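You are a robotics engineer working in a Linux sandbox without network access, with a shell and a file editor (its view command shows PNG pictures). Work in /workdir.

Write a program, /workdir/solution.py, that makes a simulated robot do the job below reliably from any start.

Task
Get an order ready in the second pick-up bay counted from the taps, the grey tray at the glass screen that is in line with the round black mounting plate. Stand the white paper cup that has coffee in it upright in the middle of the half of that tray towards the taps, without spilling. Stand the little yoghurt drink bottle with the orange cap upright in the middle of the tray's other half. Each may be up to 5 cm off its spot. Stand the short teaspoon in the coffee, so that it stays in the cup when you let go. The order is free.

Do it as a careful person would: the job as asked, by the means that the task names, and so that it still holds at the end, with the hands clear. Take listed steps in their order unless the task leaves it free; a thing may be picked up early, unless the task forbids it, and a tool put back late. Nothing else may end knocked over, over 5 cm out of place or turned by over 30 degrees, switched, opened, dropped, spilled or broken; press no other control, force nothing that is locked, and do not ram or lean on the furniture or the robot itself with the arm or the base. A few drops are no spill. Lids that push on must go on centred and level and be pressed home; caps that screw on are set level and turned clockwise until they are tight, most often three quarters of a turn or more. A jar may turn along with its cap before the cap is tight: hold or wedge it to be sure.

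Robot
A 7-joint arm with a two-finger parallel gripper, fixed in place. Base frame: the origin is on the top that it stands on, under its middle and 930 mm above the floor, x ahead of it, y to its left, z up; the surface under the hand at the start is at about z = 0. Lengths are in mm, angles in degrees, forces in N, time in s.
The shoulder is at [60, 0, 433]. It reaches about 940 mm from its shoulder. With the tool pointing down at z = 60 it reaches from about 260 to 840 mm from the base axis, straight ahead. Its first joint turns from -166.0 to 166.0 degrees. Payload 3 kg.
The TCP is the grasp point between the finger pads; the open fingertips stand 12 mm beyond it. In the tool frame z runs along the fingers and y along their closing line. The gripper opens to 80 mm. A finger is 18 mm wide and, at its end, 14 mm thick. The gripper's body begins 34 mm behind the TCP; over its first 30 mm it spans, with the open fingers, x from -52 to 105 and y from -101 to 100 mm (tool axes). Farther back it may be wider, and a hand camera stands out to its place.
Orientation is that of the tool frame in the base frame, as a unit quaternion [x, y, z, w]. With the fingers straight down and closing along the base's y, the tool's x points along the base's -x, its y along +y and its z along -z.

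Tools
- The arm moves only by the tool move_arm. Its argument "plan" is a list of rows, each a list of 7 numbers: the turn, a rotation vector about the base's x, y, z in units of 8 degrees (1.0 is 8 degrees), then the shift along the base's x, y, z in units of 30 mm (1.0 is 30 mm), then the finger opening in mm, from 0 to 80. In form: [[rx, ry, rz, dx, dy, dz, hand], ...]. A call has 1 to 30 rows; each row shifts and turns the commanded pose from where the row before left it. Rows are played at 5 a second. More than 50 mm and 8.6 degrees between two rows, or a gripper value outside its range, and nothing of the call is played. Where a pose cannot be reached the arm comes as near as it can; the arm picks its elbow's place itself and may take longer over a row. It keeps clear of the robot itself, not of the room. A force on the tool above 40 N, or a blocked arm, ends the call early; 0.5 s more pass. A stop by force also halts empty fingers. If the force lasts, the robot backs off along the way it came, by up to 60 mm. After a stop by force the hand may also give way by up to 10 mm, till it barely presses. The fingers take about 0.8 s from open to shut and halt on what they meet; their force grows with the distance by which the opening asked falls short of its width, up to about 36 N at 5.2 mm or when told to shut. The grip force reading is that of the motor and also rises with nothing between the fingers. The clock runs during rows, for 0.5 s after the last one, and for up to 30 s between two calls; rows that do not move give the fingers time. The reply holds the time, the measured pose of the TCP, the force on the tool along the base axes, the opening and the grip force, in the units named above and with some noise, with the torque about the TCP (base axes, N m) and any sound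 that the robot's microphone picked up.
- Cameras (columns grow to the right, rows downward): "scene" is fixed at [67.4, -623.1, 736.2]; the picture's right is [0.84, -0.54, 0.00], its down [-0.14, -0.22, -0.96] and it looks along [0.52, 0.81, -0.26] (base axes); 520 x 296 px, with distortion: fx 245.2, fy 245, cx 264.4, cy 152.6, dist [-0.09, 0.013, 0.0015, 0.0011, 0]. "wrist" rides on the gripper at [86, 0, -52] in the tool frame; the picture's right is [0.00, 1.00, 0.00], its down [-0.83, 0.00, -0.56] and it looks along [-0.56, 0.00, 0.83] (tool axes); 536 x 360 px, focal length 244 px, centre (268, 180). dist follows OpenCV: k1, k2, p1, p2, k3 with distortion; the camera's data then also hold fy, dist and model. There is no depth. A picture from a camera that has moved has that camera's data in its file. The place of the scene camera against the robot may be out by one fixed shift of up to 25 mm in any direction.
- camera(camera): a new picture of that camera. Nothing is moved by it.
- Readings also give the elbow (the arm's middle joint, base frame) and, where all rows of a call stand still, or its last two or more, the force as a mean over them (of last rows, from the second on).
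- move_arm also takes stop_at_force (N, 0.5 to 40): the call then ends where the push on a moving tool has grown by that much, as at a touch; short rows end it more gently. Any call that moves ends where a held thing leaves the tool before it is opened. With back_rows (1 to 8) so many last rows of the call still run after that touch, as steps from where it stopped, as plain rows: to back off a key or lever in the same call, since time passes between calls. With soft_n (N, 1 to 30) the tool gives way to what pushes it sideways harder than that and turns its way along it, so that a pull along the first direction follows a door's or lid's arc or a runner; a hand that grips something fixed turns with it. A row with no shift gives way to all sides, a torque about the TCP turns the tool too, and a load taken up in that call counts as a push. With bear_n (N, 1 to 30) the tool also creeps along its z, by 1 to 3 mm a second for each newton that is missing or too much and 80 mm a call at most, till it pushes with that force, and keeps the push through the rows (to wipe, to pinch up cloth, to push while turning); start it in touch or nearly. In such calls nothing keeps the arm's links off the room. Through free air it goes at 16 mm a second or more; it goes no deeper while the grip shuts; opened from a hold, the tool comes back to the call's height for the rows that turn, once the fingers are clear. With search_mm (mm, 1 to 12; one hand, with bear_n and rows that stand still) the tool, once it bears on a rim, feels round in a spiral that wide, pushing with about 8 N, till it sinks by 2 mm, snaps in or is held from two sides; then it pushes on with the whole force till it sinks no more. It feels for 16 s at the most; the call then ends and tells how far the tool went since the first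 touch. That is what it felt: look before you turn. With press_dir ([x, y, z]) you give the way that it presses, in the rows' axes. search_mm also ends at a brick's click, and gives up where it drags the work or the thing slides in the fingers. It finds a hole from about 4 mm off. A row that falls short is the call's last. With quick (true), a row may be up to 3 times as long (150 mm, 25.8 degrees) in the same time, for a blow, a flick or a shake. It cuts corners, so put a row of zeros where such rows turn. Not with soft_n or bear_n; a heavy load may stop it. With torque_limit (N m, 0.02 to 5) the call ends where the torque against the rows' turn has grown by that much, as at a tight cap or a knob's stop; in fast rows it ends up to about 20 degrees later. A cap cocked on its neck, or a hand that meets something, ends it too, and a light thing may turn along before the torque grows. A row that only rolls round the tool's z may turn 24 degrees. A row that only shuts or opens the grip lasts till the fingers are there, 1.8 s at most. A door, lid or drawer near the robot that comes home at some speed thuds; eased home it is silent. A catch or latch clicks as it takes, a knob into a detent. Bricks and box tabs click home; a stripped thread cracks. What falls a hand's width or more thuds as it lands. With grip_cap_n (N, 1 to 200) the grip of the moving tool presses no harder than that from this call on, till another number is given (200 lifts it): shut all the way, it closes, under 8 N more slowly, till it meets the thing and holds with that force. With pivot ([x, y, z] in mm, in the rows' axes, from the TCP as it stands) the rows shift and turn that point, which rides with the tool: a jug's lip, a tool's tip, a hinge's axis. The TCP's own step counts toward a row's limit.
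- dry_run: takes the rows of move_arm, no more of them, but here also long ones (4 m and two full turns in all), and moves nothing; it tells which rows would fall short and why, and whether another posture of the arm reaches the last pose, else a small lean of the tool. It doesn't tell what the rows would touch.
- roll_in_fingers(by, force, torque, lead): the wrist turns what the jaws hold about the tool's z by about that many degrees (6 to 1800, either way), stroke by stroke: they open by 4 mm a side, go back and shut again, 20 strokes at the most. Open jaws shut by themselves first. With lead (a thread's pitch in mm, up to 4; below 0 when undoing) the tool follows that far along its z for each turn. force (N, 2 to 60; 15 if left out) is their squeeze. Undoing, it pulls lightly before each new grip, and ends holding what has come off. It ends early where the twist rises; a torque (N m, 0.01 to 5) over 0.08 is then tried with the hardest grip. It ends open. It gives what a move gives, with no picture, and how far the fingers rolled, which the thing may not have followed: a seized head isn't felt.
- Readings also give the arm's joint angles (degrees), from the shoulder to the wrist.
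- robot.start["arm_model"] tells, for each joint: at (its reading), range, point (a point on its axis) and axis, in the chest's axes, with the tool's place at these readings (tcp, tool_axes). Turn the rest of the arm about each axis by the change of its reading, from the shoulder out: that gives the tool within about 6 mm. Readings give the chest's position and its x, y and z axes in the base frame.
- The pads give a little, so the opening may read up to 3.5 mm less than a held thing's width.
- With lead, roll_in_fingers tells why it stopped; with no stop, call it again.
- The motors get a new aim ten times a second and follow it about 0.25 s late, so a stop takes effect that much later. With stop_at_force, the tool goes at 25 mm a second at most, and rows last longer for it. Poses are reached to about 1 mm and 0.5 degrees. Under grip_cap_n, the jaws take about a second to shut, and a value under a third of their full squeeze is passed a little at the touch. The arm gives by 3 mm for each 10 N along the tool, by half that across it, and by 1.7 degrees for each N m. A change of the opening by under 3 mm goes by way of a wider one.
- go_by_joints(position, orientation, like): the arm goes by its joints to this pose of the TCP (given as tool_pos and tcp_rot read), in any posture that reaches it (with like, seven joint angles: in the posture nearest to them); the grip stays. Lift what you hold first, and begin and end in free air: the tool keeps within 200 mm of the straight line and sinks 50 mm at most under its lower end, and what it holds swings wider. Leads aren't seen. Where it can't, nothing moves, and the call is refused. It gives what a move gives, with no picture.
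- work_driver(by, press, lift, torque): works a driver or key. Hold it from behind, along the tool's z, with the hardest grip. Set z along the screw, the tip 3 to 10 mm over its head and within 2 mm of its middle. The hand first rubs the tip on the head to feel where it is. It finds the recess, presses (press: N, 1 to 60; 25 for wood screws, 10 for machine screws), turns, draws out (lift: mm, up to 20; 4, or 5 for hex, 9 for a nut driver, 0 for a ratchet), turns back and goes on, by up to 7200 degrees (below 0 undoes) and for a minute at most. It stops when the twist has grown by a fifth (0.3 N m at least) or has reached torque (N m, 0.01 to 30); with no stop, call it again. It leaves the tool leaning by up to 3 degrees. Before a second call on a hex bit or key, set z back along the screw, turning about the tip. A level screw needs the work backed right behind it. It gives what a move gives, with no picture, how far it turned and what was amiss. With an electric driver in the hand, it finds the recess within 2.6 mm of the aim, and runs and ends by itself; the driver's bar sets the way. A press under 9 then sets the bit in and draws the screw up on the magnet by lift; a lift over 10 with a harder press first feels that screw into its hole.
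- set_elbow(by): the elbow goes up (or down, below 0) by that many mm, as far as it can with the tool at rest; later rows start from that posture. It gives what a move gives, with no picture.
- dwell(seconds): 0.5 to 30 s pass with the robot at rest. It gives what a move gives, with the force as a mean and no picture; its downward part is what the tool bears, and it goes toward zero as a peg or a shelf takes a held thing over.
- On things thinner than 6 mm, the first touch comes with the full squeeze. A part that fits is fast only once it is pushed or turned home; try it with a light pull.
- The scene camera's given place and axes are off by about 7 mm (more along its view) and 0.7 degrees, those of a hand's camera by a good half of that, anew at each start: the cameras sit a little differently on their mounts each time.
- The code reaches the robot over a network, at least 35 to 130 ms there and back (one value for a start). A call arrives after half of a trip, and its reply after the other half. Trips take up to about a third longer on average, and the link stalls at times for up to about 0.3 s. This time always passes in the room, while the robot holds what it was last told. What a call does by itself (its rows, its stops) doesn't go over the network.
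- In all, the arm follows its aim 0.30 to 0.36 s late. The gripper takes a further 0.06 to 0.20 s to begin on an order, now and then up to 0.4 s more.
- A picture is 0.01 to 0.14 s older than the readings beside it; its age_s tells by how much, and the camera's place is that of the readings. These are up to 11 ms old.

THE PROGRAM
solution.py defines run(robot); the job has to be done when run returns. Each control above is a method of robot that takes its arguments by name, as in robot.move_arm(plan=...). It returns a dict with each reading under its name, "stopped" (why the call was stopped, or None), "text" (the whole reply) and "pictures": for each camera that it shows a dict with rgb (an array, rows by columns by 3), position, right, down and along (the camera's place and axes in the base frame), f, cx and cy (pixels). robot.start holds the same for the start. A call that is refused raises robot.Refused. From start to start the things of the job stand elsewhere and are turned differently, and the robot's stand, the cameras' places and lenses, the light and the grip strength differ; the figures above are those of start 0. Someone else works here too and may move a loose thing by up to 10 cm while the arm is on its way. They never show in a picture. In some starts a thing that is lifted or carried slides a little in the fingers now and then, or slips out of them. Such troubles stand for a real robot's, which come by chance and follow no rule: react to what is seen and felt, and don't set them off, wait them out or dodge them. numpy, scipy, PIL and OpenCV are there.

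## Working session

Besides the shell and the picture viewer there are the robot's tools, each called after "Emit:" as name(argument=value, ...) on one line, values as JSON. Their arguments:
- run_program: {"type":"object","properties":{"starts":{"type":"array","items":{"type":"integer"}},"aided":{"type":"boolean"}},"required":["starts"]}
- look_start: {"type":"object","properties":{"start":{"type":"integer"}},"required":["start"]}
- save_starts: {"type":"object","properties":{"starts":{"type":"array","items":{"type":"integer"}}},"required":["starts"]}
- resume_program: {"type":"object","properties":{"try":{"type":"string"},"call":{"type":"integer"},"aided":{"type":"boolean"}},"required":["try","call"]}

Start 0 reads:
time_s: 0.0
tool_pos: [421.5, 0.9, 374.9]
tcp_rot: [0.0, 1.0, 0.0, 0.0]
ft_force: [-1.3, 0.0, 0.8]
wrist_torque: [-0.02, 0.0, -0.03]
finger_gap: 80.0
grasp_force: 0.0
joint angles: [0.0, -29.1, 0.1, 156.4, 0.1, 52.7, 0.1]
elbow: [-22.2, 1.7, 750.3]
chest position: [0.0, -0.0, 433.0]
chest axes: [[1.0, 0.0, 0.0], [0.0, 1.0, 0.0], [0.0, 0.0, 1.0]]
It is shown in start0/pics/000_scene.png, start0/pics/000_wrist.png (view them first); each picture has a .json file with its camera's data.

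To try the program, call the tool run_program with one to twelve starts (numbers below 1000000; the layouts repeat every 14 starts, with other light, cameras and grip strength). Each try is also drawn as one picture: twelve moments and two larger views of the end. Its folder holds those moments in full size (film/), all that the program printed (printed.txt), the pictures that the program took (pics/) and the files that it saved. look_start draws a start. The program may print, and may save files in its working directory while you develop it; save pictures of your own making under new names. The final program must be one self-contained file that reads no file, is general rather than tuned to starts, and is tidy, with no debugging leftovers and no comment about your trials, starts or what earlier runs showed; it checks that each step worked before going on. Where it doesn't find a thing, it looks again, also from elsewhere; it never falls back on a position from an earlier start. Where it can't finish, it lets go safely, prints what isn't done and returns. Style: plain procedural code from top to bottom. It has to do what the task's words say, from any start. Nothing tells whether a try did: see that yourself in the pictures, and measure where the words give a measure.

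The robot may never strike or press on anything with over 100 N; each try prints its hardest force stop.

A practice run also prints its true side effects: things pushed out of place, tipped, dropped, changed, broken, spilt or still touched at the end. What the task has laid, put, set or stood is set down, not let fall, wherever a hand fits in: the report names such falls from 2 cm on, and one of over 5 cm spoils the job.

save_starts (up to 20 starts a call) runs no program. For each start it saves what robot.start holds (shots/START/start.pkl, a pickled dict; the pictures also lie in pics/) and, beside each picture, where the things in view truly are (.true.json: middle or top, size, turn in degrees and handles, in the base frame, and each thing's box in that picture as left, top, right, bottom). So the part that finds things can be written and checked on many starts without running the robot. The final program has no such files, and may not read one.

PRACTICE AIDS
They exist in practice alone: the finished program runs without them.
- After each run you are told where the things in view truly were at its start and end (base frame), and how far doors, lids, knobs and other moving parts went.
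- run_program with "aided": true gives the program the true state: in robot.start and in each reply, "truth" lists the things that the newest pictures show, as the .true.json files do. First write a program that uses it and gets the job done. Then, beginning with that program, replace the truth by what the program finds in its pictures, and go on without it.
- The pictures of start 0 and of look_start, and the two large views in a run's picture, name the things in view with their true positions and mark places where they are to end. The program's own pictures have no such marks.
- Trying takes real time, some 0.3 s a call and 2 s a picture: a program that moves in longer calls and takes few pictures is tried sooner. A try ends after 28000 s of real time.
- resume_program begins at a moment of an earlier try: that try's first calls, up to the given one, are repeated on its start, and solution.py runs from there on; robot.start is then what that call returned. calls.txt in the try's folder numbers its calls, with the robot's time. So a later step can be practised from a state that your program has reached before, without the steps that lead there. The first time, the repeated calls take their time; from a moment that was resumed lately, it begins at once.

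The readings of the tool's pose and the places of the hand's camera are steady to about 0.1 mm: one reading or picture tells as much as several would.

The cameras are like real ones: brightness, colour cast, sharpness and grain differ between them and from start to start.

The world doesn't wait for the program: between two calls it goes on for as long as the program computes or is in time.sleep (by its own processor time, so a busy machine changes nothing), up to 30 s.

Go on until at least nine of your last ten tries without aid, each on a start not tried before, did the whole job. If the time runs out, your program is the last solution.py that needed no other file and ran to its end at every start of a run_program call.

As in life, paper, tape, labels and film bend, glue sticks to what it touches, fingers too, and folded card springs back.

```bash
cd /workdir; ls -laR . | head -50; cat start0/pics/*.json; nproc; free -g; python3 -c "import cv2, scipy, numpy; print(cv2.__version__, scipy.__version__, numpy.__version__)"; pip list 2>/dev/null
```

```text
.:
total 16
drwxr-xr-x  4 agent agent 4096 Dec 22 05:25 .
drwxr-xr-x 22 root  root  4096 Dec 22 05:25 ..
drwxr-xr-x  2 agent agent 4096 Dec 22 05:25 pics
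drwxr-xr-x  3 agent agent 4096 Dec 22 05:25 start0

./pics:
total 8
drwxr-xr-x 2 agent agent 4096 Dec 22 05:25 .
drwxr-xr-x 4 agent agent 4096 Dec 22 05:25 ..

./start0:
total 12
drwxr-xr-x 3 agent agent 4096 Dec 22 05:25 .
drwxr-xr-x 4 agent agent 4096 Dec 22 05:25 ..
drwxr-xr-x 2 agent agent 4096 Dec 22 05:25 pics

./start0/pics:
total 480
drwxr-xr-x 2 agent agent   4096 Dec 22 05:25 .
drwxr-xr-x 3 agent agent   4096 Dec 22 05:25 ..
-rw-r--r-- 1 agent agent    267 Jan  1  1970 000_scene.json
-rw-r--r-- 1 agent agent 204794 Jan  1  1970 000_scene.png
-rw-r--r-- 1 agent agent    187 Jan  1  1970 000_wrist.json
-rw-r--r-- 1 agent agent 267471 Jan  1  1970 000_wrist.png
{"position": [67.4, -623.1, 736.2], "right": [0.84, -0.5426, 0.0], "down": [-0.1434, -0.222, -0.9645], "along": [0.5233, 0.8101, -0.2643], "f": 245.2, "cx": 264.4, "cy": 152.6, "fy": 245.0, "dist": [-0.09, 0.013, 0.0015, 0.0011, 0], "model": "radial", "age_s": 0.023}{"position": [335.3, 0.9, 426.5], "right": [0.0, 1.0, 0.0009], "down": [0.8273, -0.0005, 0.5618], "along": [0.5618, 0.0007, -0.8273], "f": 244.4, "cx": 268.0, "cy": 180.0, "age_s": 0.016}2
               total        used        free      shared  buff/cache   available
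Mem:               3           0           3           0           0           3
Swap:              0           0           0
4.12.0 1.16.1 2.3.5
```

View /workdir/start0/pics/000_scene.png

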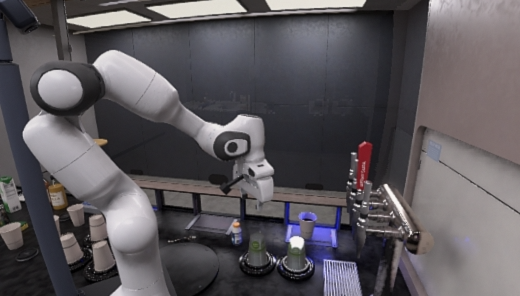

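View /workdir/start0/pics/000_wrist.png

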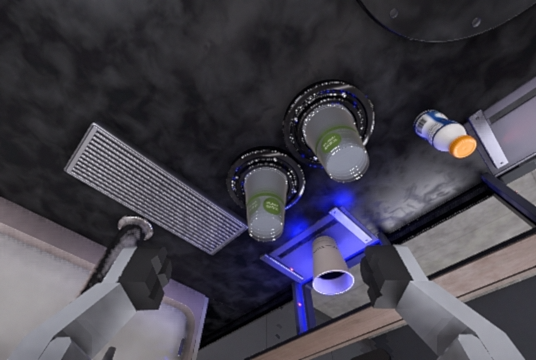

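Emit:
look_start(start=0)

```text
time_s: 0.0
tool_pos: [421.5, 0.9, 374.9]
tcp_rot: [0.0, 1.0, 0.0, 0.0]
ft_force: [-1.3, 0.0, 0.8]
wrist_torque: [-0.02, 0.0, -0.03]
finger_gap: 80.0
grasp_force: 0.0
joint angles: [0.0, -29.1, 0.1, 156.4, 0.1, 52.7, 0.1]
elbow: [-22.2, 1.7, 750.3]
chest position: [0.0, -0.0, 433.0]
chest axes: [[1.0, 0.0, 0.0], [0.0, 1.0, 0.0], [0.0, 0.0, 1.0]]
pictures: runs/001_start0/pics/000_scene.png, runs/001_start0/pics/000_wrist.png
```

Emit:
save_starts(starts=[0,1,2,3,4,5,6,7,8,9,10,11,12,13])

```text
shots/0: start.pkl, 
shots/1: start.pkl, 
shots/2: start.pkl, pics/000_scene.true.json, pics/000_wrist.true.json
shots/3: start.pkl, 
shots/4: start.pkl, 
shots/5: start.pkl, 
shots/6: start.pkl, 
shots/7: start.pkl, pics/000_scene.true.json, pics/000_wrist.true.json
shots/8: start.pkl, 
shots/9: start.pkl, 
shots/10: start.pkl, 
shots/11: start.pkl, pics/000_scene.true.json, pics/000_wrist.true.json
shots/12: start.pkl, 
shots/13: start.pkl, 
```

```bash
cd /workdir; find . -type f | head -150; cat shots/2/pics/*.true.json; python3 -c "
import pickle
d=pickle.load(open('shots/0/start.pkl','rb'))
for k,v in d.items():
    if k=='pictures':
        for c,p in v.items(): print(c,{a:(b if a!='rgb' else b.shape) for a,b in p.items()})
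    else: print(k,v)
"
```

```text
./shots/3/start.pkl
./shots/3/pics/000_scene.png
./shots/3/pics/000_wrist.json
./shots/3/pics/000_scene.json
./shots/3/pics/000_wrist.png
./shots/8/start.pkl
./shots/8/pics/000_scene.png
./shots/8/pics/000_wrist.json
./shots/8/pics/000_scene.json
./shots/8/pics/000_wrist.png
./shots/5/start.pkl
./shots/5/pics/000_scene.png
./shots/5/pics/000_wrist.json
./shots/5/pics/000_scene.json
./shots/5/pics/000_wrist.png
./shots/9/start.pkl
./shots/9/pics/000_scene.png
./shots/9/pics/000_wrist.json
./shots/9/pics/000_scene.json
./shots/9/pics/000_wrist.png
./shots/2/start.pkl
./shots/2/pics/000_wrist.true.json
./shots/2/pics/000_scene.png
./shots/2/pics/000_wrist.json
./shots/2/pics/000_scene.json
./shots/2/pics/000_scene.true.json
./shots/2/pics/000_wrist.png
./shots/11/start.pkl
./shots/11/pics/000_wrist.true.json
./shots/11/pics/000_scene.png
./shots/11/pics/000_wrist.json
./shots/11/pics/000_scene.json
./shots/11/pics/000_scene.true.json
./shots/11/pics/000_wrist.png
./shots/13/start.pkl
./shots/13/pics/000_scene.png
./shots/13/pics/000_wrist.json
./shots/13/pics/000_scene.json
./shots/13/pics/000_wrist.png
./shots/6/start.pkl
./shots/6/pics/000_scene.png
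./shots/6/pics/000_wrist.json
./shots/6/pics/000_scene.json
./shots/6/pics/000_wrist.png
./shots/7/start.pkl
./shots/7/pics/000_wrist.true.json
./shots/7/pics/000_scene.png
./shots/7/pics/000_wrist.json
./shots/7/pics/000_scene.json
./shots/7/pics/000_scene.true.json
./shots/7/pics/000_wrist.png
./shots/0/start.pkl
./shots/0/pics/000_scene.png
./shots/0/pics/000_wrist.json
./shots/0/pics/000_scene.json
./shots/0/pics/000_wrist.png
./shots/10/start.pkl
./shots/10/pics/000_scene.png
./shots/10/pics/000_wrist.json
./shots/10/pics/000_scene.json
./shots/10/pics/000_wrist.png
./shots/12/start.pkl
./shots/12/pics/000_scene.png
./shots/12/pics/000_wrist.json
./shots/12/pics/000_scene.json
./shots/12/pics/000_wrist.png
./shots/4/start.pkl
./shots/4/pics/000_scene.png
./shots/4/pics/000_wrist.json
./shots/4/pics/000_scene.json
./shots/4/pics/000_wrist.png
./shots/1/start.pkl
./shots/1/pics/000_scene.png
./shots/1/pics/000_wrist.json
./shots/1/pics/000_scene.json
./shots/1/pics/000_wrist.png
./start0/pics/000_scene.png
./start0/pics/000_wrist.json
./start0/pics/000_scene.json
./start0/pics/000_wrist.png
./runs/001_start0/pics/000_scene.png
./runs/001_start0/pics/000_wrist.json
./runs/001_start0/pics/000_scene.json
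./runs/001_start0/pics/000_wrist.png
{"time_s": 0.0, "things": [{"name": "large paper cup", "centre": [864.0, 35.0, 55.0], "size": [90.0, 90.0, 109.0], "yaw": 1.0, "tilt": 0, "foot_top_z": [0.0, 109.0], "box": [273, 53, 293, 80]}, {"name": "second pick-up bay", "top": [401.0, 582.0, 4.0], "size": [190.0, 140.0], "yaw": 135.0}, {"name": "yoghurt drink", "centre": [523.0, 470.0, 52.0], "size": [46.0, 46.0, 103.0], "yaw": -20.0, "tilt": 0, "foot_top_z": [0.0, 103.0], "box": [232, 145, 246, 164]}, {"name": "teaspoon", "centre": [161.0, 581.0, 7.0], "size": [140.0, 29.0, 14.0], "yaw": -80.0, "tilt": 0, "foot_top_z": [0.0, 14.0], "handles": [[157.0, 600.0, 7.0]], "box": [249, 244, 285, 280]}, {"name": "lid", "centre": [523.0, 470.0, 102.0], "size": [34.0, 34.0, 10.0], "yaw": -20.0, "tilt": 0, "foot_top_z": [97.0, 107.0], "box": [233, 140, 243, 149]}, {"name": "clear plastic cup", "centre": [438.0, 181.0, 85.0], "size": [88.0, 88.0, 118.0], "yaw": -135.0, "tilt": 180, "foot_top_z": [26.0, 144.0], "box": [302, 112, 328, 147]}, {"name": "clear plastic cup", "centre": [438.0, 181.0, 77.0], "size": [88.0, 88.0, 118.0], "yaw": -68.0, "tilt": 180, "foot_top_z": [18.0, 136.0], "box": [302, 115, 327, 148]}, {"name": "clear plastic cup", "centre": [438.0, 181.0, 69.0], "size": [88.0, 88.0, 118.0], "yaw": 0.0, "tilt": 180, "foot_top_z": [10.0, 128.0], "box": [302, 116, 327, 148]}, {"name": "clear plastic cup", "centre": [438.0, 181.0, 61.0], "size": [88.0, 88.0, 118.0], "yaw": 67.0, "tilt": 180, "foot_top_z": [2.0, 120.0], "box": [303, 118, 326, 148]}, {"name": "second hatch shutter", "centre": [462.0, 644.0, 79.0], "moves": "slides", "axis": [0.0, 0.0, -1.0], "now": 0.0, "shut_open": [0.0, 158.0]}]}{"time_s": 0.0, "things": [{"name": "large paper cup", "centre": [864.0, 35.0, 55.0], "size":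 [90.0, 90.0, 109.0], "yaw": 1.0, "tilt": 0, "foot_top_z": [0.0, 109.0]}, {"name": "second pick-up bay", "top": [401.0, 582.0, 4.0], "size": [190.0, 140.0], "yaw": 135.0}, {"name": "yoghurt drink", "centre": [523.0, 470.0, 52.0], "size": [46.0, 46.0, 103.0], "yaw": -20.0, "tilt": 0, "foot_top_z": [0.0, 103.0], "box": [301, 178, 329, 215]}, {"name": "teaspoon", "centre": [161.0, 581.0, 7.0], "size": [140.0, 29.0, 14.0], "yaw": -80.0, "tilt": 0, "foot_top_z": [0.0, 14.0], "handles": [[157.0, 600.0, 7.0]]}, {"name": "lid", "centre": [523.0, 470.0, 102.0], "size": [34.0, 34.0, 10.0], "yaw": -20.0, "tilt": 0, "foot_top_z": [97.0, 107.0], "box": [310, 209, 329, 226]}, {"name": "clear plastic cup", "centre": [438.0, 181.0, 85.0], "size": [88.0, 88.0, 118.0], "yaw": -135.0, "tilt": 180, "foot_top_z": [26.0, 144.0], "box": [121, 138, 190, 211]}, {"name": "clear plastic cup", "centre": [438.0, 181.0, 77.0], "size": [88.0, 88.0, 118.0], "yaw": -68.0, "tilt": 180, "foot_top_z": [18.0, 136.0], "box": [123, 136, 191, 208]}, {"name": "clear plastic cup", "centre": [438.0, 181.0, 69.0], "size": [88.0, 88.0, 118.0], "yaw": 0.0, "tilt": 180, "foot_top_z": [10.0, 128.0], "box": [126, 136, 191, 204]}, {"name": "clear plastic cup", "centre": [438.0, 181.0, 61.0], "size": [88.0, 88.0, 118.0], "yaw": 67.0, "tilt": 180, "foot_top_z": [2.0, 120.0], "box": [129, 136, 192, 200]}, {"name": "second hatch shutter", "centre": [462.0, 644.0, 79.0], "moves": "slides", "axis": [0.0, 0.0, -1.0], "now": 0.0, "shut_open": [0.0, 158.0], "box": [345, 116, 512, 230]}]}stopped None
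text time_s: 0.0
tool_pos: [421.5, 0.9, 374.9]
tcp_rot: [0.0, 1.0, 0.0, 0.0]
ft_force: [-1.3, 0.0, 0.8]
wrist_torque: [-0.02, 0.0, -0.03]
finger_gap: 80.0
grasp_force: 0.0
joint angles: [0.0, -29.1, 0.1, 156.4, 0.1, 52.7, 0.1]
elbow: [-22.2, 1.7, 750.3]
chest position: [0.0, -0.0, 433.0]
chest axes: [[1.0, 0.0, 0.0], [0.0, 1.0, 0.0], [0.0, 0.0, 1.0]]
time_s 0.0
tool_pos [421.5, 0.9, 374.9]
tcp_rot [0.0, 1.0, 0.0, 0.0]
ft_force [-1.3, 0.0, 0.8]
wrist_torque [-0.02, 0.0, -0.03]
finger_gap 80.0
grasp_force 0.0
joint angles [0.0, -29.1, 0.1, 156.4, 0.1, 52.7, 0.1]
elbow [-22.2, 1.7, 750.3]
chest position [0.0, -0.0, 433.0]
chest axes [[1.0, 0.0, 0.0], [0.0, 1.0, 0.0], [0.0, 0.0, 1.0]]
scene {'position': array([  67.4, -623.1,  736.2]), 'right': array([ 0.84  , -0.5426,  0.    ]), 'down': array([-0.1434, -0.222 , -0.9645]), 'along': array([ 0.5233,  0.8101, -0.2643]), 'f': 245.2, 'cx': 264.4, 'cy': 152.6, 'fy': 245.0, 'dist': array([-0.09  ,  0.013 ,  0.0015,  0.0011,  0.    ]), 'model': 'radial', 'age_s': 0.023, 'rgb': (296, 520, 3)}
wrist {'position': array([335.3,   0.9, 426.5]), 'right': array([0.e+00, 1.e+00, 9.e-04]), 'down': array([ 8.273e-01, -5.000e-04,  5.618e-01]), 'along': array([ 5.618e-01,  7.000e-04, -8.273e-01]), 'f': 244.4, 'cx': 268.0, 'cy': 180.0, 'age_s': 0.016, 'rgb': (360, 536, 3)}
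arm_model {'at': [-0.01, -29.09, 0.14, 156.44, 0.09, 52.65, 0.06], 'range': [[-164.0, 164.0], [-99.0, 99.0], [-164.0, 164.0], [6.0, 174.0], [-164.0, 164.0], [-33.0, 179.0], [-209.0, 119.0]], 'point': [[60.0, 0.0, 0.0], [60.0, 0.0, 0.0], [-93.6, 0.0, 276.2], [-21.5, 0.2, 316.3], [333.8, 0.8, 148.9], [333.8, 0.8, 148.9], [421.8, 0.9, 41.9]], 'axis': [[0.0, 0.0, 1.0], [0.0001, 1.0, 0.0], [-0.4862, 0.0001, 0.8739], [-0.0021, 1.0, -0.0012], [0.7949, 0.0009, -0.6067], [-0.0012, 1.0, 0.0], [-0.0001, 0.0, -1.0]], 'slides': [False, False, False, False, False, False, False], 'tcp': [421.7, 0.9, -58.1], 'tool_axes': [[-1.0, -0.0001, 0.0001], [-0.0001, 1.0, 0.0], [-0.0001, 0.0, -1.0]]}
```

View /workdir/runs/001_start0/pics/000_scene.png

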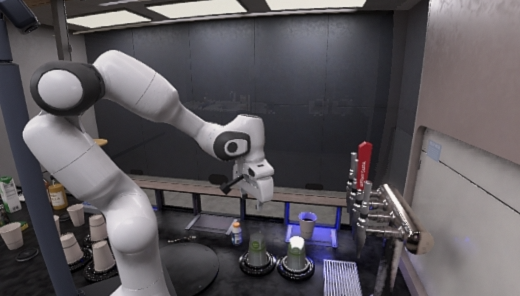

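```bash
cd /workdir; mkdir -p tmp; cat > sheet.py <<'E'
import sys,cv2,numpy as np
def sheet(files,out,cols=3,scale=1.0,labels=None):
    ims=[]
    for i,f in enumerate(files):
        im=cv2.imread(f) if isinstance(f,str) else f
        im=cv2.resize(im,None,fx=scale,fy=scale,interpolation=cv2.INTER_CUBIC)
        lab=labels[i] if labels else (f[-34:] if isinstance(f,str) else str(i))
        cv2.putText(im,lab,(3,14),0,0.45,(0,255,255),1)
        ims.append(im)
    h=max(i.shape[0] for i in ims);w=max(i.shape[1] for i in ims)
    rows=(len(ims)+cols-1)//cols
    S=np.zeros((rows*h,cols*w,3),np.uint8)
    for k,im in enumerate(ims):
        S[k//cols*h:k//cols*h+im.shape[0],k%cols*w:k%cols*w+im.shape[1]]=im
    cv2.imwrite(out,S)
if __name__=='__main__':
    sheet(sys.argv[4:],sys.argv[1],int(sys.argv[2]),float(sys.argv[3]))
E
python3 sheet.py tmp/s.png 3 1 $(for i in $(seq 0 13); do echo shots/$i/pics/000_scene.png; done)
python3 sheet.py tmp/w.png 3 1 $(for i in $(seq 0 13); do echo shots/$i/pics/000_wrist.png; done)
for i in $(seq 0 13); do cat shots/$i/pics/000_scene.json; echo; done; for i in $(seq 0 13); do cat shots/$i/pics/000_wrist.json; echo; done; cat shots/7/pics/000_scene.true.json; echo; cat shots/11/pics/000_scene.true.json
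```

```text
{"position": [67.4, -623.1, 736.2], "right": [0.84, -0.5426, 0.0], "down": [-0.1434, -0.222, -0.9645], "along": [0.5233, 0.8101, -0.2643], "f": 245.2, "cx": 264.4, "cy": 152.6, "fy": 245.0, "dist": [-0.09, 0.013, 0.0015, 0.0011, 0], "model": "radial", "age_s": 0.023}
{"position": [218.2, -492.6, 712.7], "right": [0.9712, 0.2382, 0.0], "down": [0.2319, -0.9452, -0.2299], "along": [-0.0548, 0.2232, -0.9732], "f": 197.4, "cx": 264.4, "cy": 152.6, "fy": 197.2, "dist": [-0.09, 0.013, 0.0015, 0.0011, 0], "model": "radial", "age_s": 0.024}
{"position": [66.3, 639.3, 716.6], "right": [-0.547, -0.8371, 0.0], "down": [-0.6781, 0.4431, -0.5863], "along": [0.4909, -0.3207, -0.8101], "f": 232.5, "cx": 264.4, "cy": 152.6, "fy": 232.3, "dist": [-0.09, 0.013, 0.0015, 0.0011, 0], "model": "radial", "age_s": 0.06}
{"position": [55.9, 500.2, 710.9], "right": [0.0444, -0.999, 0.0], "down": [-0.9835, -0.0437, -0.1756], "along": [0.1754, 0.0078, -0.9845], "f": 236.9, "cx": 264.4, "cy": 152.6, "fy": 236.7, "dist": [-0.09, 0.013, 0.0015, 0.0011, 0], "model": "radial", "age_s": 0.103}
{"position": [70.2, 639.1, 719.5], "right": [-0.4764, -0.8792, 0.0], "down": [-0.6351, 0.3442, -0.6915], "along": [0.608, -0.3294, -0.7224], "f": 256.7, "cx": 264.4, "cy": 152.6, "fy": 256.5, "dist": [-0.09, 0.013, 0.0015, 0.0011, 0], "model": "radial", "age_s": 0.089}
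{"position": [65.3, 484.7, 558.5], "right": [-0.7087, -0.7055, 0.0], "down": [-0.5338, 0.5362, -0.6538], "along": [0.4613, -0.4633, -0.7567], "f": 197.4, "cx": 264.4, "cy": 152.6, "fy": 197.2, "dist": [-0.09, 0.013, 0.0015, 0.0011, 0], "model": "radial", "age_s": 0.067}
{"position": [59.2, 628.5, 560.1], "right": [-0.9203, -0.3913, 0.0], "down": [-0.277, 0.6516, -0.7062], "along": [0.2763, -0.6499, -0.708], "f": 197.4, "cx": 264.4, "cy": 152.6, "fy": 197.2, "dist": [-0.09, 0.013, 0.0015, 0.0011, 0], "model": "radial", "age_s": 0.027}
{"position": [69.7, 641.2, 718.3], "right": [-0.4093, -0.9124, 0.0], "down": [-0.6935, 0.3111, -0.6499], "along": [0.593, -0.266, -0.76], "f": 234.0, "cx": 264.4, "cy": 152.6, "fy": 233.8, "dist": [-0.09, 0.013, 0.0015, 0.0011, 0], "model": "radial", "age_s": 0.09}
{"position": [70.7, 636.3, 561.6], "right": [-0.5514, -0.8343, 0.0], "down": [-0.5537, 0.3659, -0.748], "along": [0.6241, -0.4125, -0.6637], "f": 229.0, "cx": 264.4, "cy": 152.6, "fy": 228.8, "dist": [-0.09, 0.013, 0.0015, 0.0011, 0], "model": "radial", "age_s": 0.055}
{"position": [420.0, 627.6, 569.3], "right": [-0.7461, -0.6658, 0.0], "down": [-0.286, 0.3205, -0.903], "along": [0.6012, -0.6738, -0.4296], "f": 231.7, "cx": 264.4, "cy": 152.6, "fy": 231.5, "dist": [-0.09, 0.013, 0.0015, 0.0011, 0], "model": "radial", "age_s": 0.037}
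{"position": [57.7, 639.6, 713.0], "right": [-0.8046, -0.5939, 0.0], "down": [-0.5463, 0.7402, -0.3919], "along": [0.2328, -0.3153, -0.92], "f": 245.1, "cx": 264.4, "cy": 152.6, "fy": 244.9, "dist": [-0.09, 0.013, 0.0015, 0.0011, 0], "model": "radial", "age_s": 0.041}
{"position": [70.4, 634.7, 562.4], "right": [-0.5998, -0.8002, 0.0], "down": [-0.5106, 0.3827, -0.77], "along": [0.6161, -0.4618, -0.6381], "f": 247.0, "cx": 264.4, "cy": 152.6, "fy": 246.8, "dist": [-0.09, 0.013, 0.0015, 0.0011, 0], "model": "radial", "age_s": 0.06}
{"position": [74.8, 638.3, 564.8], "right": [-0.4261, -0.9047, 0.0], "down": [-0.5093, 0.2399, -0.8265], "along": [0.7477, -0.3522, -0.563], "f": 236.0, "cx": 264.4, "cy": 152.6, "fy": 235.8, "dist": [-0.09, 0.013, 0.0015, 0.0011, 0], "model": "radial", "age_s": 0.036}
{"position": [406.0, 624.0, 563.8], "right": [-0.9744, -0.2247, 0.0], "down": [-0.1338, 0.5802, -0.8034], "along": [0.1805, -0.7828, -0.5955], "f": 270.0, "cx": 264.4, "cy": 152.6, "fy": 269.8, "dist": [-0.09, 0.013, 0.0015, 0.0011, 0], "model": "radial", "age_s": 0.105}
{"position": [335.3, 0.9, 426.5], "right": [0.0, 1.0, 0.0009], "down": [0.8273, -0.0005, 0.5618], "along": [0.5618, 0.0007, -0.8273], "f": 244.4, "cx": 268.0, "cy": 180.0, "age_s": 0.016}
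{"position": [313.3, -242.9, 454.9], "right": [0.0004, 1.0, 0.0009], "down": [0.8272, -0.0008, 0.5619], "along": [0.5619, 0.0005, -0.8272], "f": 244.4, "cx": 268.0, "cy": 180.0, "age_s": 0.041}
{"position": [205.2, 379.2, 442.3], "right": [-0.0008, 1.0, 0.0002], "down": [0.8272, 0.0004, 0.5618], "along": [0.5618, 0.0006, -0.8272], "f": 244.4, "cx": 268.0, "cy": 180.0, "age_s": 0.033}
{"position": [-35.1, 414.0, 428.7], "right": [0.0018, 1.0, -0.0008], "down": [0.8262, -0.001, 0.5634], "along": [0.5634, -0.0016, -0.8261], "f": 244.4, "cx": 268.0, "cy": 180.0, "age_s": 0.127}
{"position": [297.2, 121.8, 427.3], "right": [0.0003, 1.0, -0.0017], "down": [0.8272, 0.0008, 0.5619], "along": [0.5619, -0.0016, -0.8272], "f": 244.4, "cx": 268.0, "cy": 180.0, "age_s": 0.037}
{"position": [366.7, -86.8, 452.2], "right": [0.0012, 1.0, 0.0004], "down": [0.8266, -0.0011, 0.5627], "along": [0.5627, -0.0004, -0.8266], "f": 244.4, "cx": 268.0, "cy": 180.0, "age_s": 0.018}
{"position": [420.1, -15.1, 466.7], "right": [-0.0009, 1.0, -0.0004], "down": [0.8271, 0.0009, 0.562], "along": [0.562, 0.0002, -0.8271], "f": 244.4, "cx": 268.0, "cy": 180.0, "age_s": 0.014}
{"position": [20.7, 393.4, 452.7], "right": [0.0009, 1.0, -0.0007], "down": [0.827, -0.0003, 0.5621], "along": [0.5621, -0.001, -0.827], "f": 244.4, "cx": 268.0, "cy": 180.0, "age_s": 0.1}
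{"position": [364.7, 138.1, 423.8], "right": [0.0009, 1.0, 0.0008], "down": [0.8279, -0.0013, 0.5608], "along": [0.5608, 0.0001, -0.8279], "f": 244.4, "cx": 268.0, "cy": 180.0, "age_s": 0.045}
{"position": [384.0, 118.6, 472.3], "right": [0.0011, 1.0, 0.0007], "down": [0.8263, -0.0012, 0.5632], "along": [0.5632, 0.0, -0.8263], "f": 244.4, "cx": 268.0, "cy": 180.0, "age_s": 0.043}
{"position": [103.0, 415.9, 411.1], "right": [-0.0001, 1.0, -0.0004], "down": [0.8263, 0.0003, 0.5632], "along": [0.5632, -0.0002, -0.8263], "f": 244.4, "cx": 268.0, "cy": 180.0, "age_s": 0.033}
{"position": [299.0, 351.5, 407.7], "right": [-0.0002, 1.0, 0.0012], "down": [0.8267, -0.0006, 0.5626], "along": [0.5626, 0.0012, -0.8267], "f": 244.4, "cx": 268.0, "cy": 180.0, "age_s": 0.05}
{"position": [364.0, -19.1, 376.0], "right": [-0.0016, 1.0, -0.0018], "down": [0.8252, 0.0023, 0.5648], "along": [0.5648, -0.0006, -0.8252], "f": 244.4, "cx": 268.0, "cy": 180.0, "age_s": 0.05}
{"position": [214.7, -380.2, 376.8], "right": [0.0, 1.0, 0.0008], "down": [0.8267, -0.0005, 0.5626], "along": [0.5626, 0.0008, -0.8267], "f": 244.4, "cx": 268.0, "cy": 180.0, "age_s": 0.106}
{"time_s": 0.0, "things": [{"name": "large paper cup", "centre": [788.0, 40.0, 55.0], "size": [90.0, 90.0, 109.0], "yaw": -125.0, "tilt": 0, "foot_top_z": [0.0, 109.0], "box": [309, 82, 329, 111]}, {"name": "second pick-up bay", "top": [259.0, 582.0, 4.0], "size": [190.0, 140.0], "yaw": 135.0}, {"name": "yoghurt drink", "centre": [531.0, 146.0, 52.0], "size": [46.0, 46.0, 103.0], "yaw": 165.0, "tilt": 0, "foot_top_z": [0.0, 103.0], "box": [322, 134, 337, 155]}, {"name": "teaspoon", "centre": [222.0, 402.0, 7.0], "size": [140.0, 29.0, 14.0], "yaw": -122.0, "tilt": 0, "foot_top_z": [0.0, 14.0], "handles": [[232.0, 418.0, 7.0]], "box": [292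, 242, 338, 253]}, {"name": "clear plastic cup", "centre": [297.0, 181.0, 85.0], "size": [88.0, 88.0, 118.0], "yaw": -135.0, "tilt": 180, "foot_top_z": [26.0, 144.0], "box": [347, 170, 381, 208]}, {"name": "clear plastic cup", "centre": [297.0, 181.0, 77.0], "size": [88.0, 88.0, 118.0], "yaw": -67.0, "tilt": 180, "foot_top_z": [18.0, 136.0], "box": [346, 171, 380, 210]}, {"name": "clear plastic cup", "centre": [297.0, 181.0, 69.0], "size": [88.0, 88.0, 118.0], "yaw": 0.0, "tilt": 180, "foot_top_z": [10.0, 128.0], "box": [346, 173, 379, 210]}, {"name": "clear plastic cup", "centre": [297.0, 181.0, 61.0], "size": [88.0, 88.0, 118.0], "yaw": 68.0, "tilt": 180, "foot_top_z": [2.0, 120.0], "box": [346, 175, 378, 209]}]}
{"time_s": 0.0, "things": [{"name": "large paper cup", "centre": [915.0, -47.0, 55.0], "size": [90.0, 90.0, 109.0], "yaw": -26.0, "tilt": 0, "foot_top_z": [0.0, 109.0], "box": [272, 88, 285, 103]}, {"name": "second pick-up bay", "top": [471.0, 512.0, 4.0], "size": [190.0, 140.0], "yaw": 135.0}, {"name": "yoghurt drink", "centre": [643.0, 313.0, 52.0], "size": [46.0, 46.0, 103.0], "yaw": -27.0, "tilt": 0, "foot_top_z": [0.0, 103.0], "box": [237, 139, 252, 163]}, {"name": "teaspoon", "centre": [421.0, 361.0, 9.0], "size": [140.0, 29.0, 14.0], "yaw": -147.0, "tilt": 13, "foot_top_z": [-4.0, 22.0], "handles": [[437.0, 372.0, 9.0]], "box": [250, 198, 297, 213]}, {"name": "lid", "centre": [643.0, 313.0, 102.0], "size": [34.0, 34.0, 10.0], "yaw": -27.0, "tilt": 0, "foot_top_z": [97.0, 107.0], "box": [238, 131, 249, 140]}, {"name": "clear plastic cup", "centre": [509.0, 110.0, 85.0], "size": [88.0, 88.0, 118.0], "yaw": -135.0, "tilt": 180, "foot_top_z": [26.0, 144.0], "box": [301, 118, 327, 159]}, {"name": "clear plastic cup", "centre": [509.0, 110.0, 77.0], "size": [88.0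, 88.0, 118.0], "yaw": -68.0, "tilt": 180, "foot_top_z": [18.0, 136.0], "box": [302, 121, 327, 160]}, {"name": "second hatch shutter", "centre": [533.0, 573.0, 79.0], "moves": "slides", "axis": [0.0, 0.0, -1.0], "now": 0.0, "shut_open": [0.0, 158.0], "box": [171, 178, 205, 252]}, {"name": "clear plastic cup", "centre": [509.0, 110.0, 69.0], "size": [88.0, 88.0, 118.0], "yaw": 0.0, "tilt": 180, "foot_top_z": [10.0, 128.0], "box": [301, 123, 326, 159]}, {"name": "clear plastic cup", "centre": [509.0, 110.0, 61.0], "size": [88.0, 88.0, 118.0], "yaw": 67.0, "tilt": 180, "foot_top_z": [2.0, 120.0], "box": [302, 127, 325, 160]}]}
```

View /workdir/tmp/s.png

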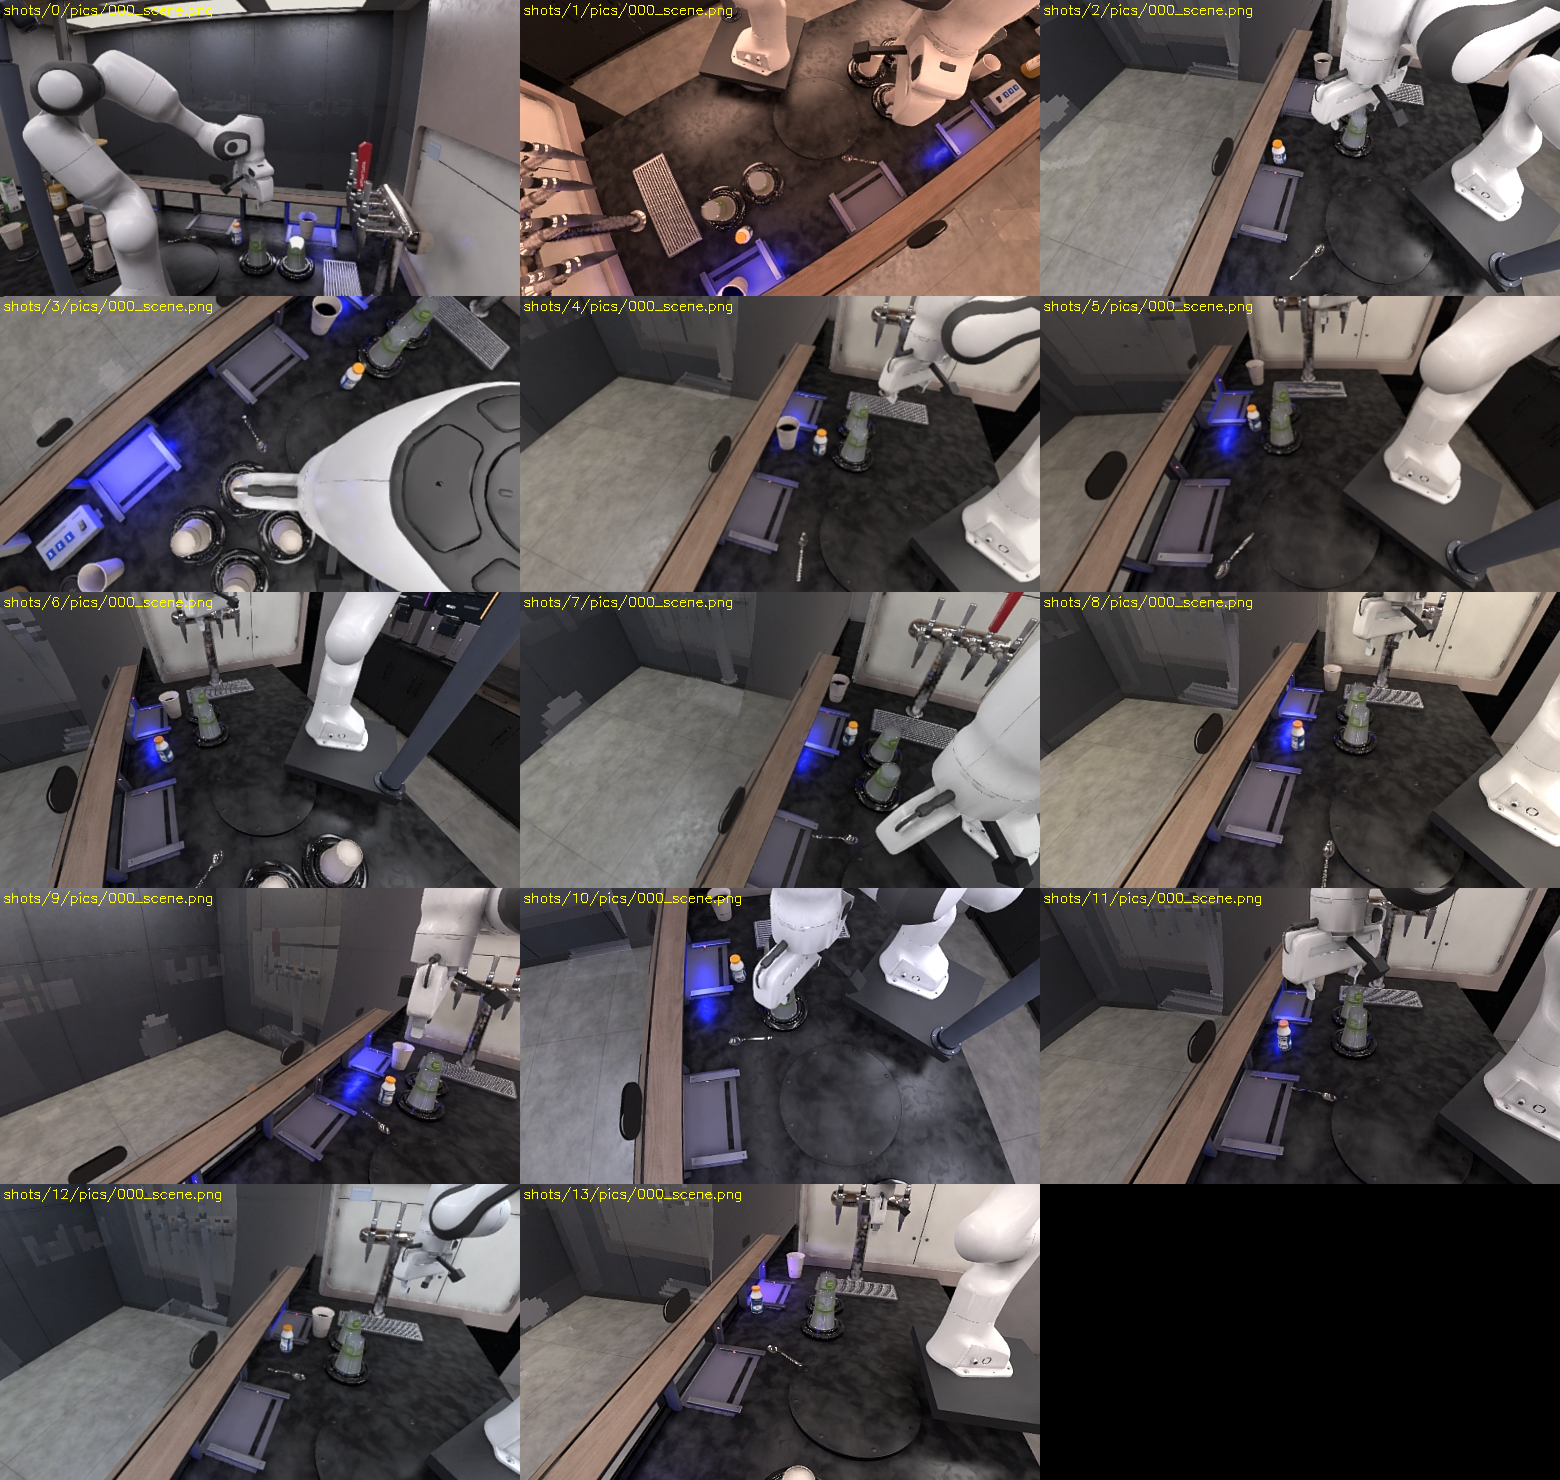

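View /workdir/tmp/w.png

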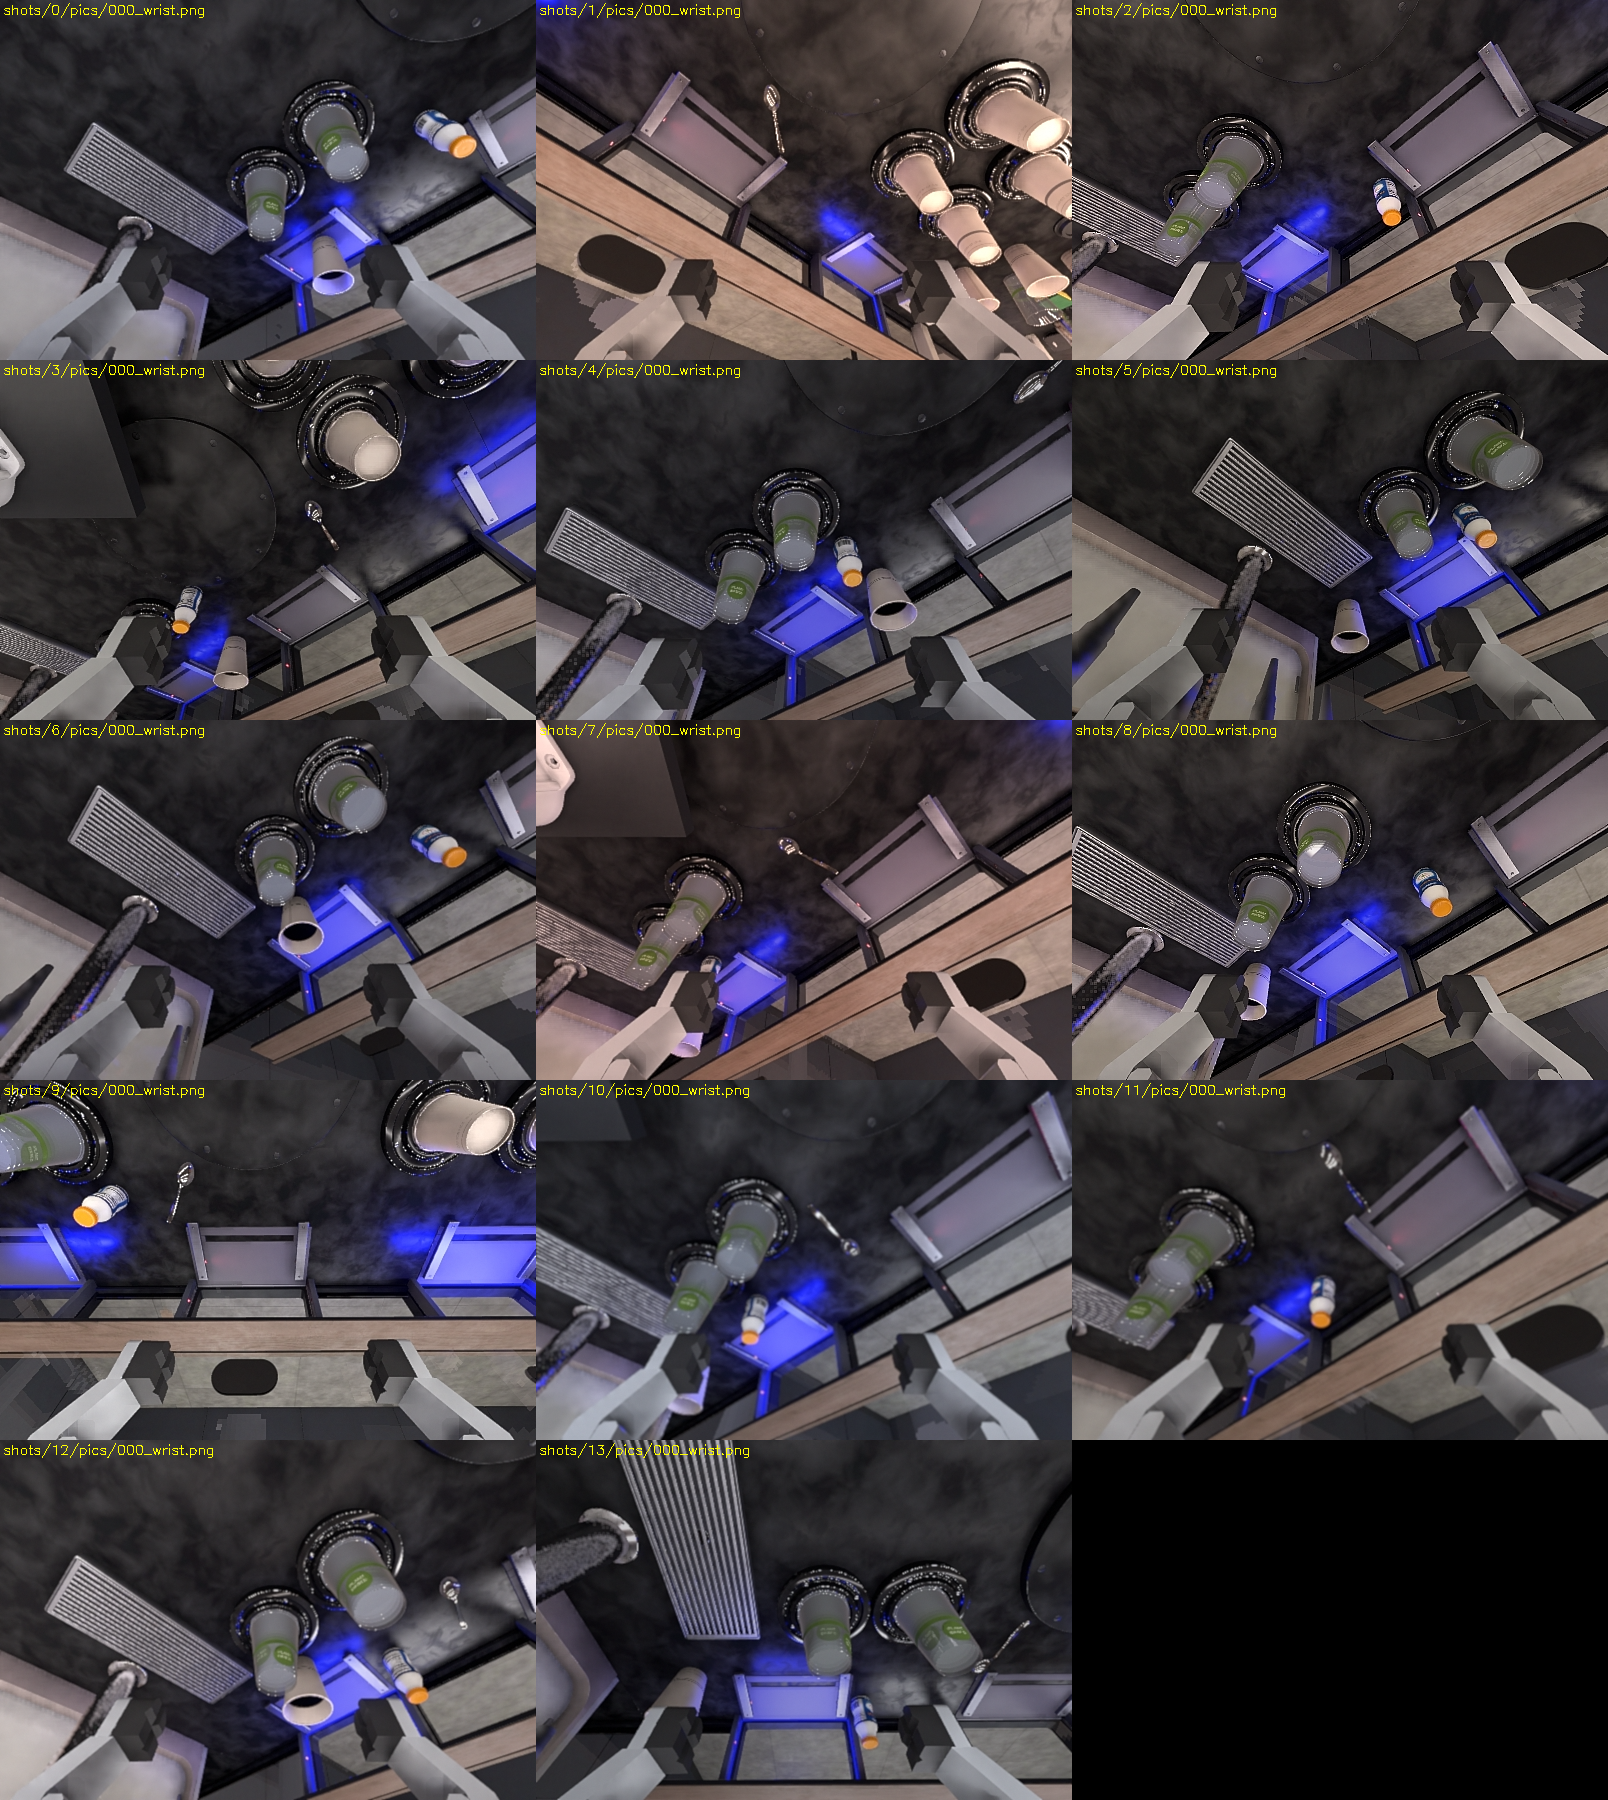

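```bash
cd /workdir; python3 sheet.py tmp/a.png 1 2.6 shots/0/pics/000_scene.png shots/3/pics/000_scene.png; python3 -c "
import pickle
for i in range(14):
    d=pickle.load(open(f'shots/{i}/start.pkl','rb'))
    print(i,d['tool_pos'],d['tcp_rot'],d['joint angles'],d['ft_force'])
"
```

```text
0 [421.5, 0.9, 374.9] [0.0, 1.0, 0.0, 0.0] [0.0, -29.1, 0.1, 156.4, 0.1, 52.7, 0.1] [-1.3, 0.0, 0.8]
1 [399.5, -243.1, 403.4] [0.0, 1.0, 0.0, 0.0] [-6.4, -23.4, -28.0, 144.6, -12.9, 57.0, -25.3] [0.3, -0.7, 0.0]
2 [292.0, 379.2, 390.9] [0.0, 1.0, 0.0, 0.0] [56.9, -14.9, 1.6, 141.3, 0.5, 53.6, 58.2] [-0.3, 0.3, 1.4]
3 [51.4, 414.1, 377.2] [0.0, 1.0, 0.0, 0.0] [64.9, -21.2, 26.0, 147.4, 11.5, 52.4, 82.3] [-0.5, 0.4, -0.1]
4 [383.7, 121.9, 375.5] [0.0, 1.0, 0.0, 0.0] [18.9, -32.5, 1.8, 158.9, 1.1, 53.7, 19.7] [-0.2, -0.6, 0.5]
5 [453.2, -86.9, 400.2] [0.0, 1.0, 0.0, 0.0] [-11.7, -23.2, -0.7, 147.6, -0.3, 55.6, -12.2] [-0.1, 0.1, -0.9]
6 [507.7, -15.0, 416.0] [0.0, 1.0, 0.0, 0.0] [0.3, -16.1, -2.1, 138.5, -0.7, 57.5, -1.4] [0.1, -0.7, -0.1]
7 [106.8, 393.4, 400.9] [0.0, 1.0, 0.0, 0.0] [76.1, -24.7, 6.9, 148.5, 3.5, 56.0, 80.4] [-0.8, -0.5, 0.1]
8 [451.1, 138.4, 372.2] [0.0, 1.0, 0.0, 0.0] [18.5, -18.6, 1.0, 147.9, 0.4, 50.7, 19.2] [0.4, -0.3, -0.3]
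9 [470.4, 118.6, 420.7] [0.0, 1.0, 0.0, 0.0] [14.4, -20.1, 1.6, 141.6, 0.7, 58.5, 15.6] [0.4, -0.4, 0.3]
10 [189.5, 415.8, 359.5] [0.0, 1.0, 0.0, 0.0] [70.9, -13.7, 1.8, 145.2, 0.6, 48.5, 72.3] [-0.9, -0.3, 0.5]
11 [385.6, 351.1, 356.2] [0.0, 1.0, 0.0, 0.0] [43.2, -6.1, 3.9, 137.6, 0.6, 48.5, 46.8] [0.1, 0.2, 0.0]
12 [450.6, -19.0, 324.4] [0.0, 1.0, 0.0, 0.0] [-2.5, -17.6, -0.3, 155.2, -0.1, 42.4, -2.7] [-1.1, -1.0, -0.6]
13 [301.3, -380.3, 325.3] [0.0, 1.0, 0.0, 0.0] [-56.1, -7.5, -1.5, 144.6, -0.3, 43.0, -57.4] [0.0, -0.1, -0.1]
```

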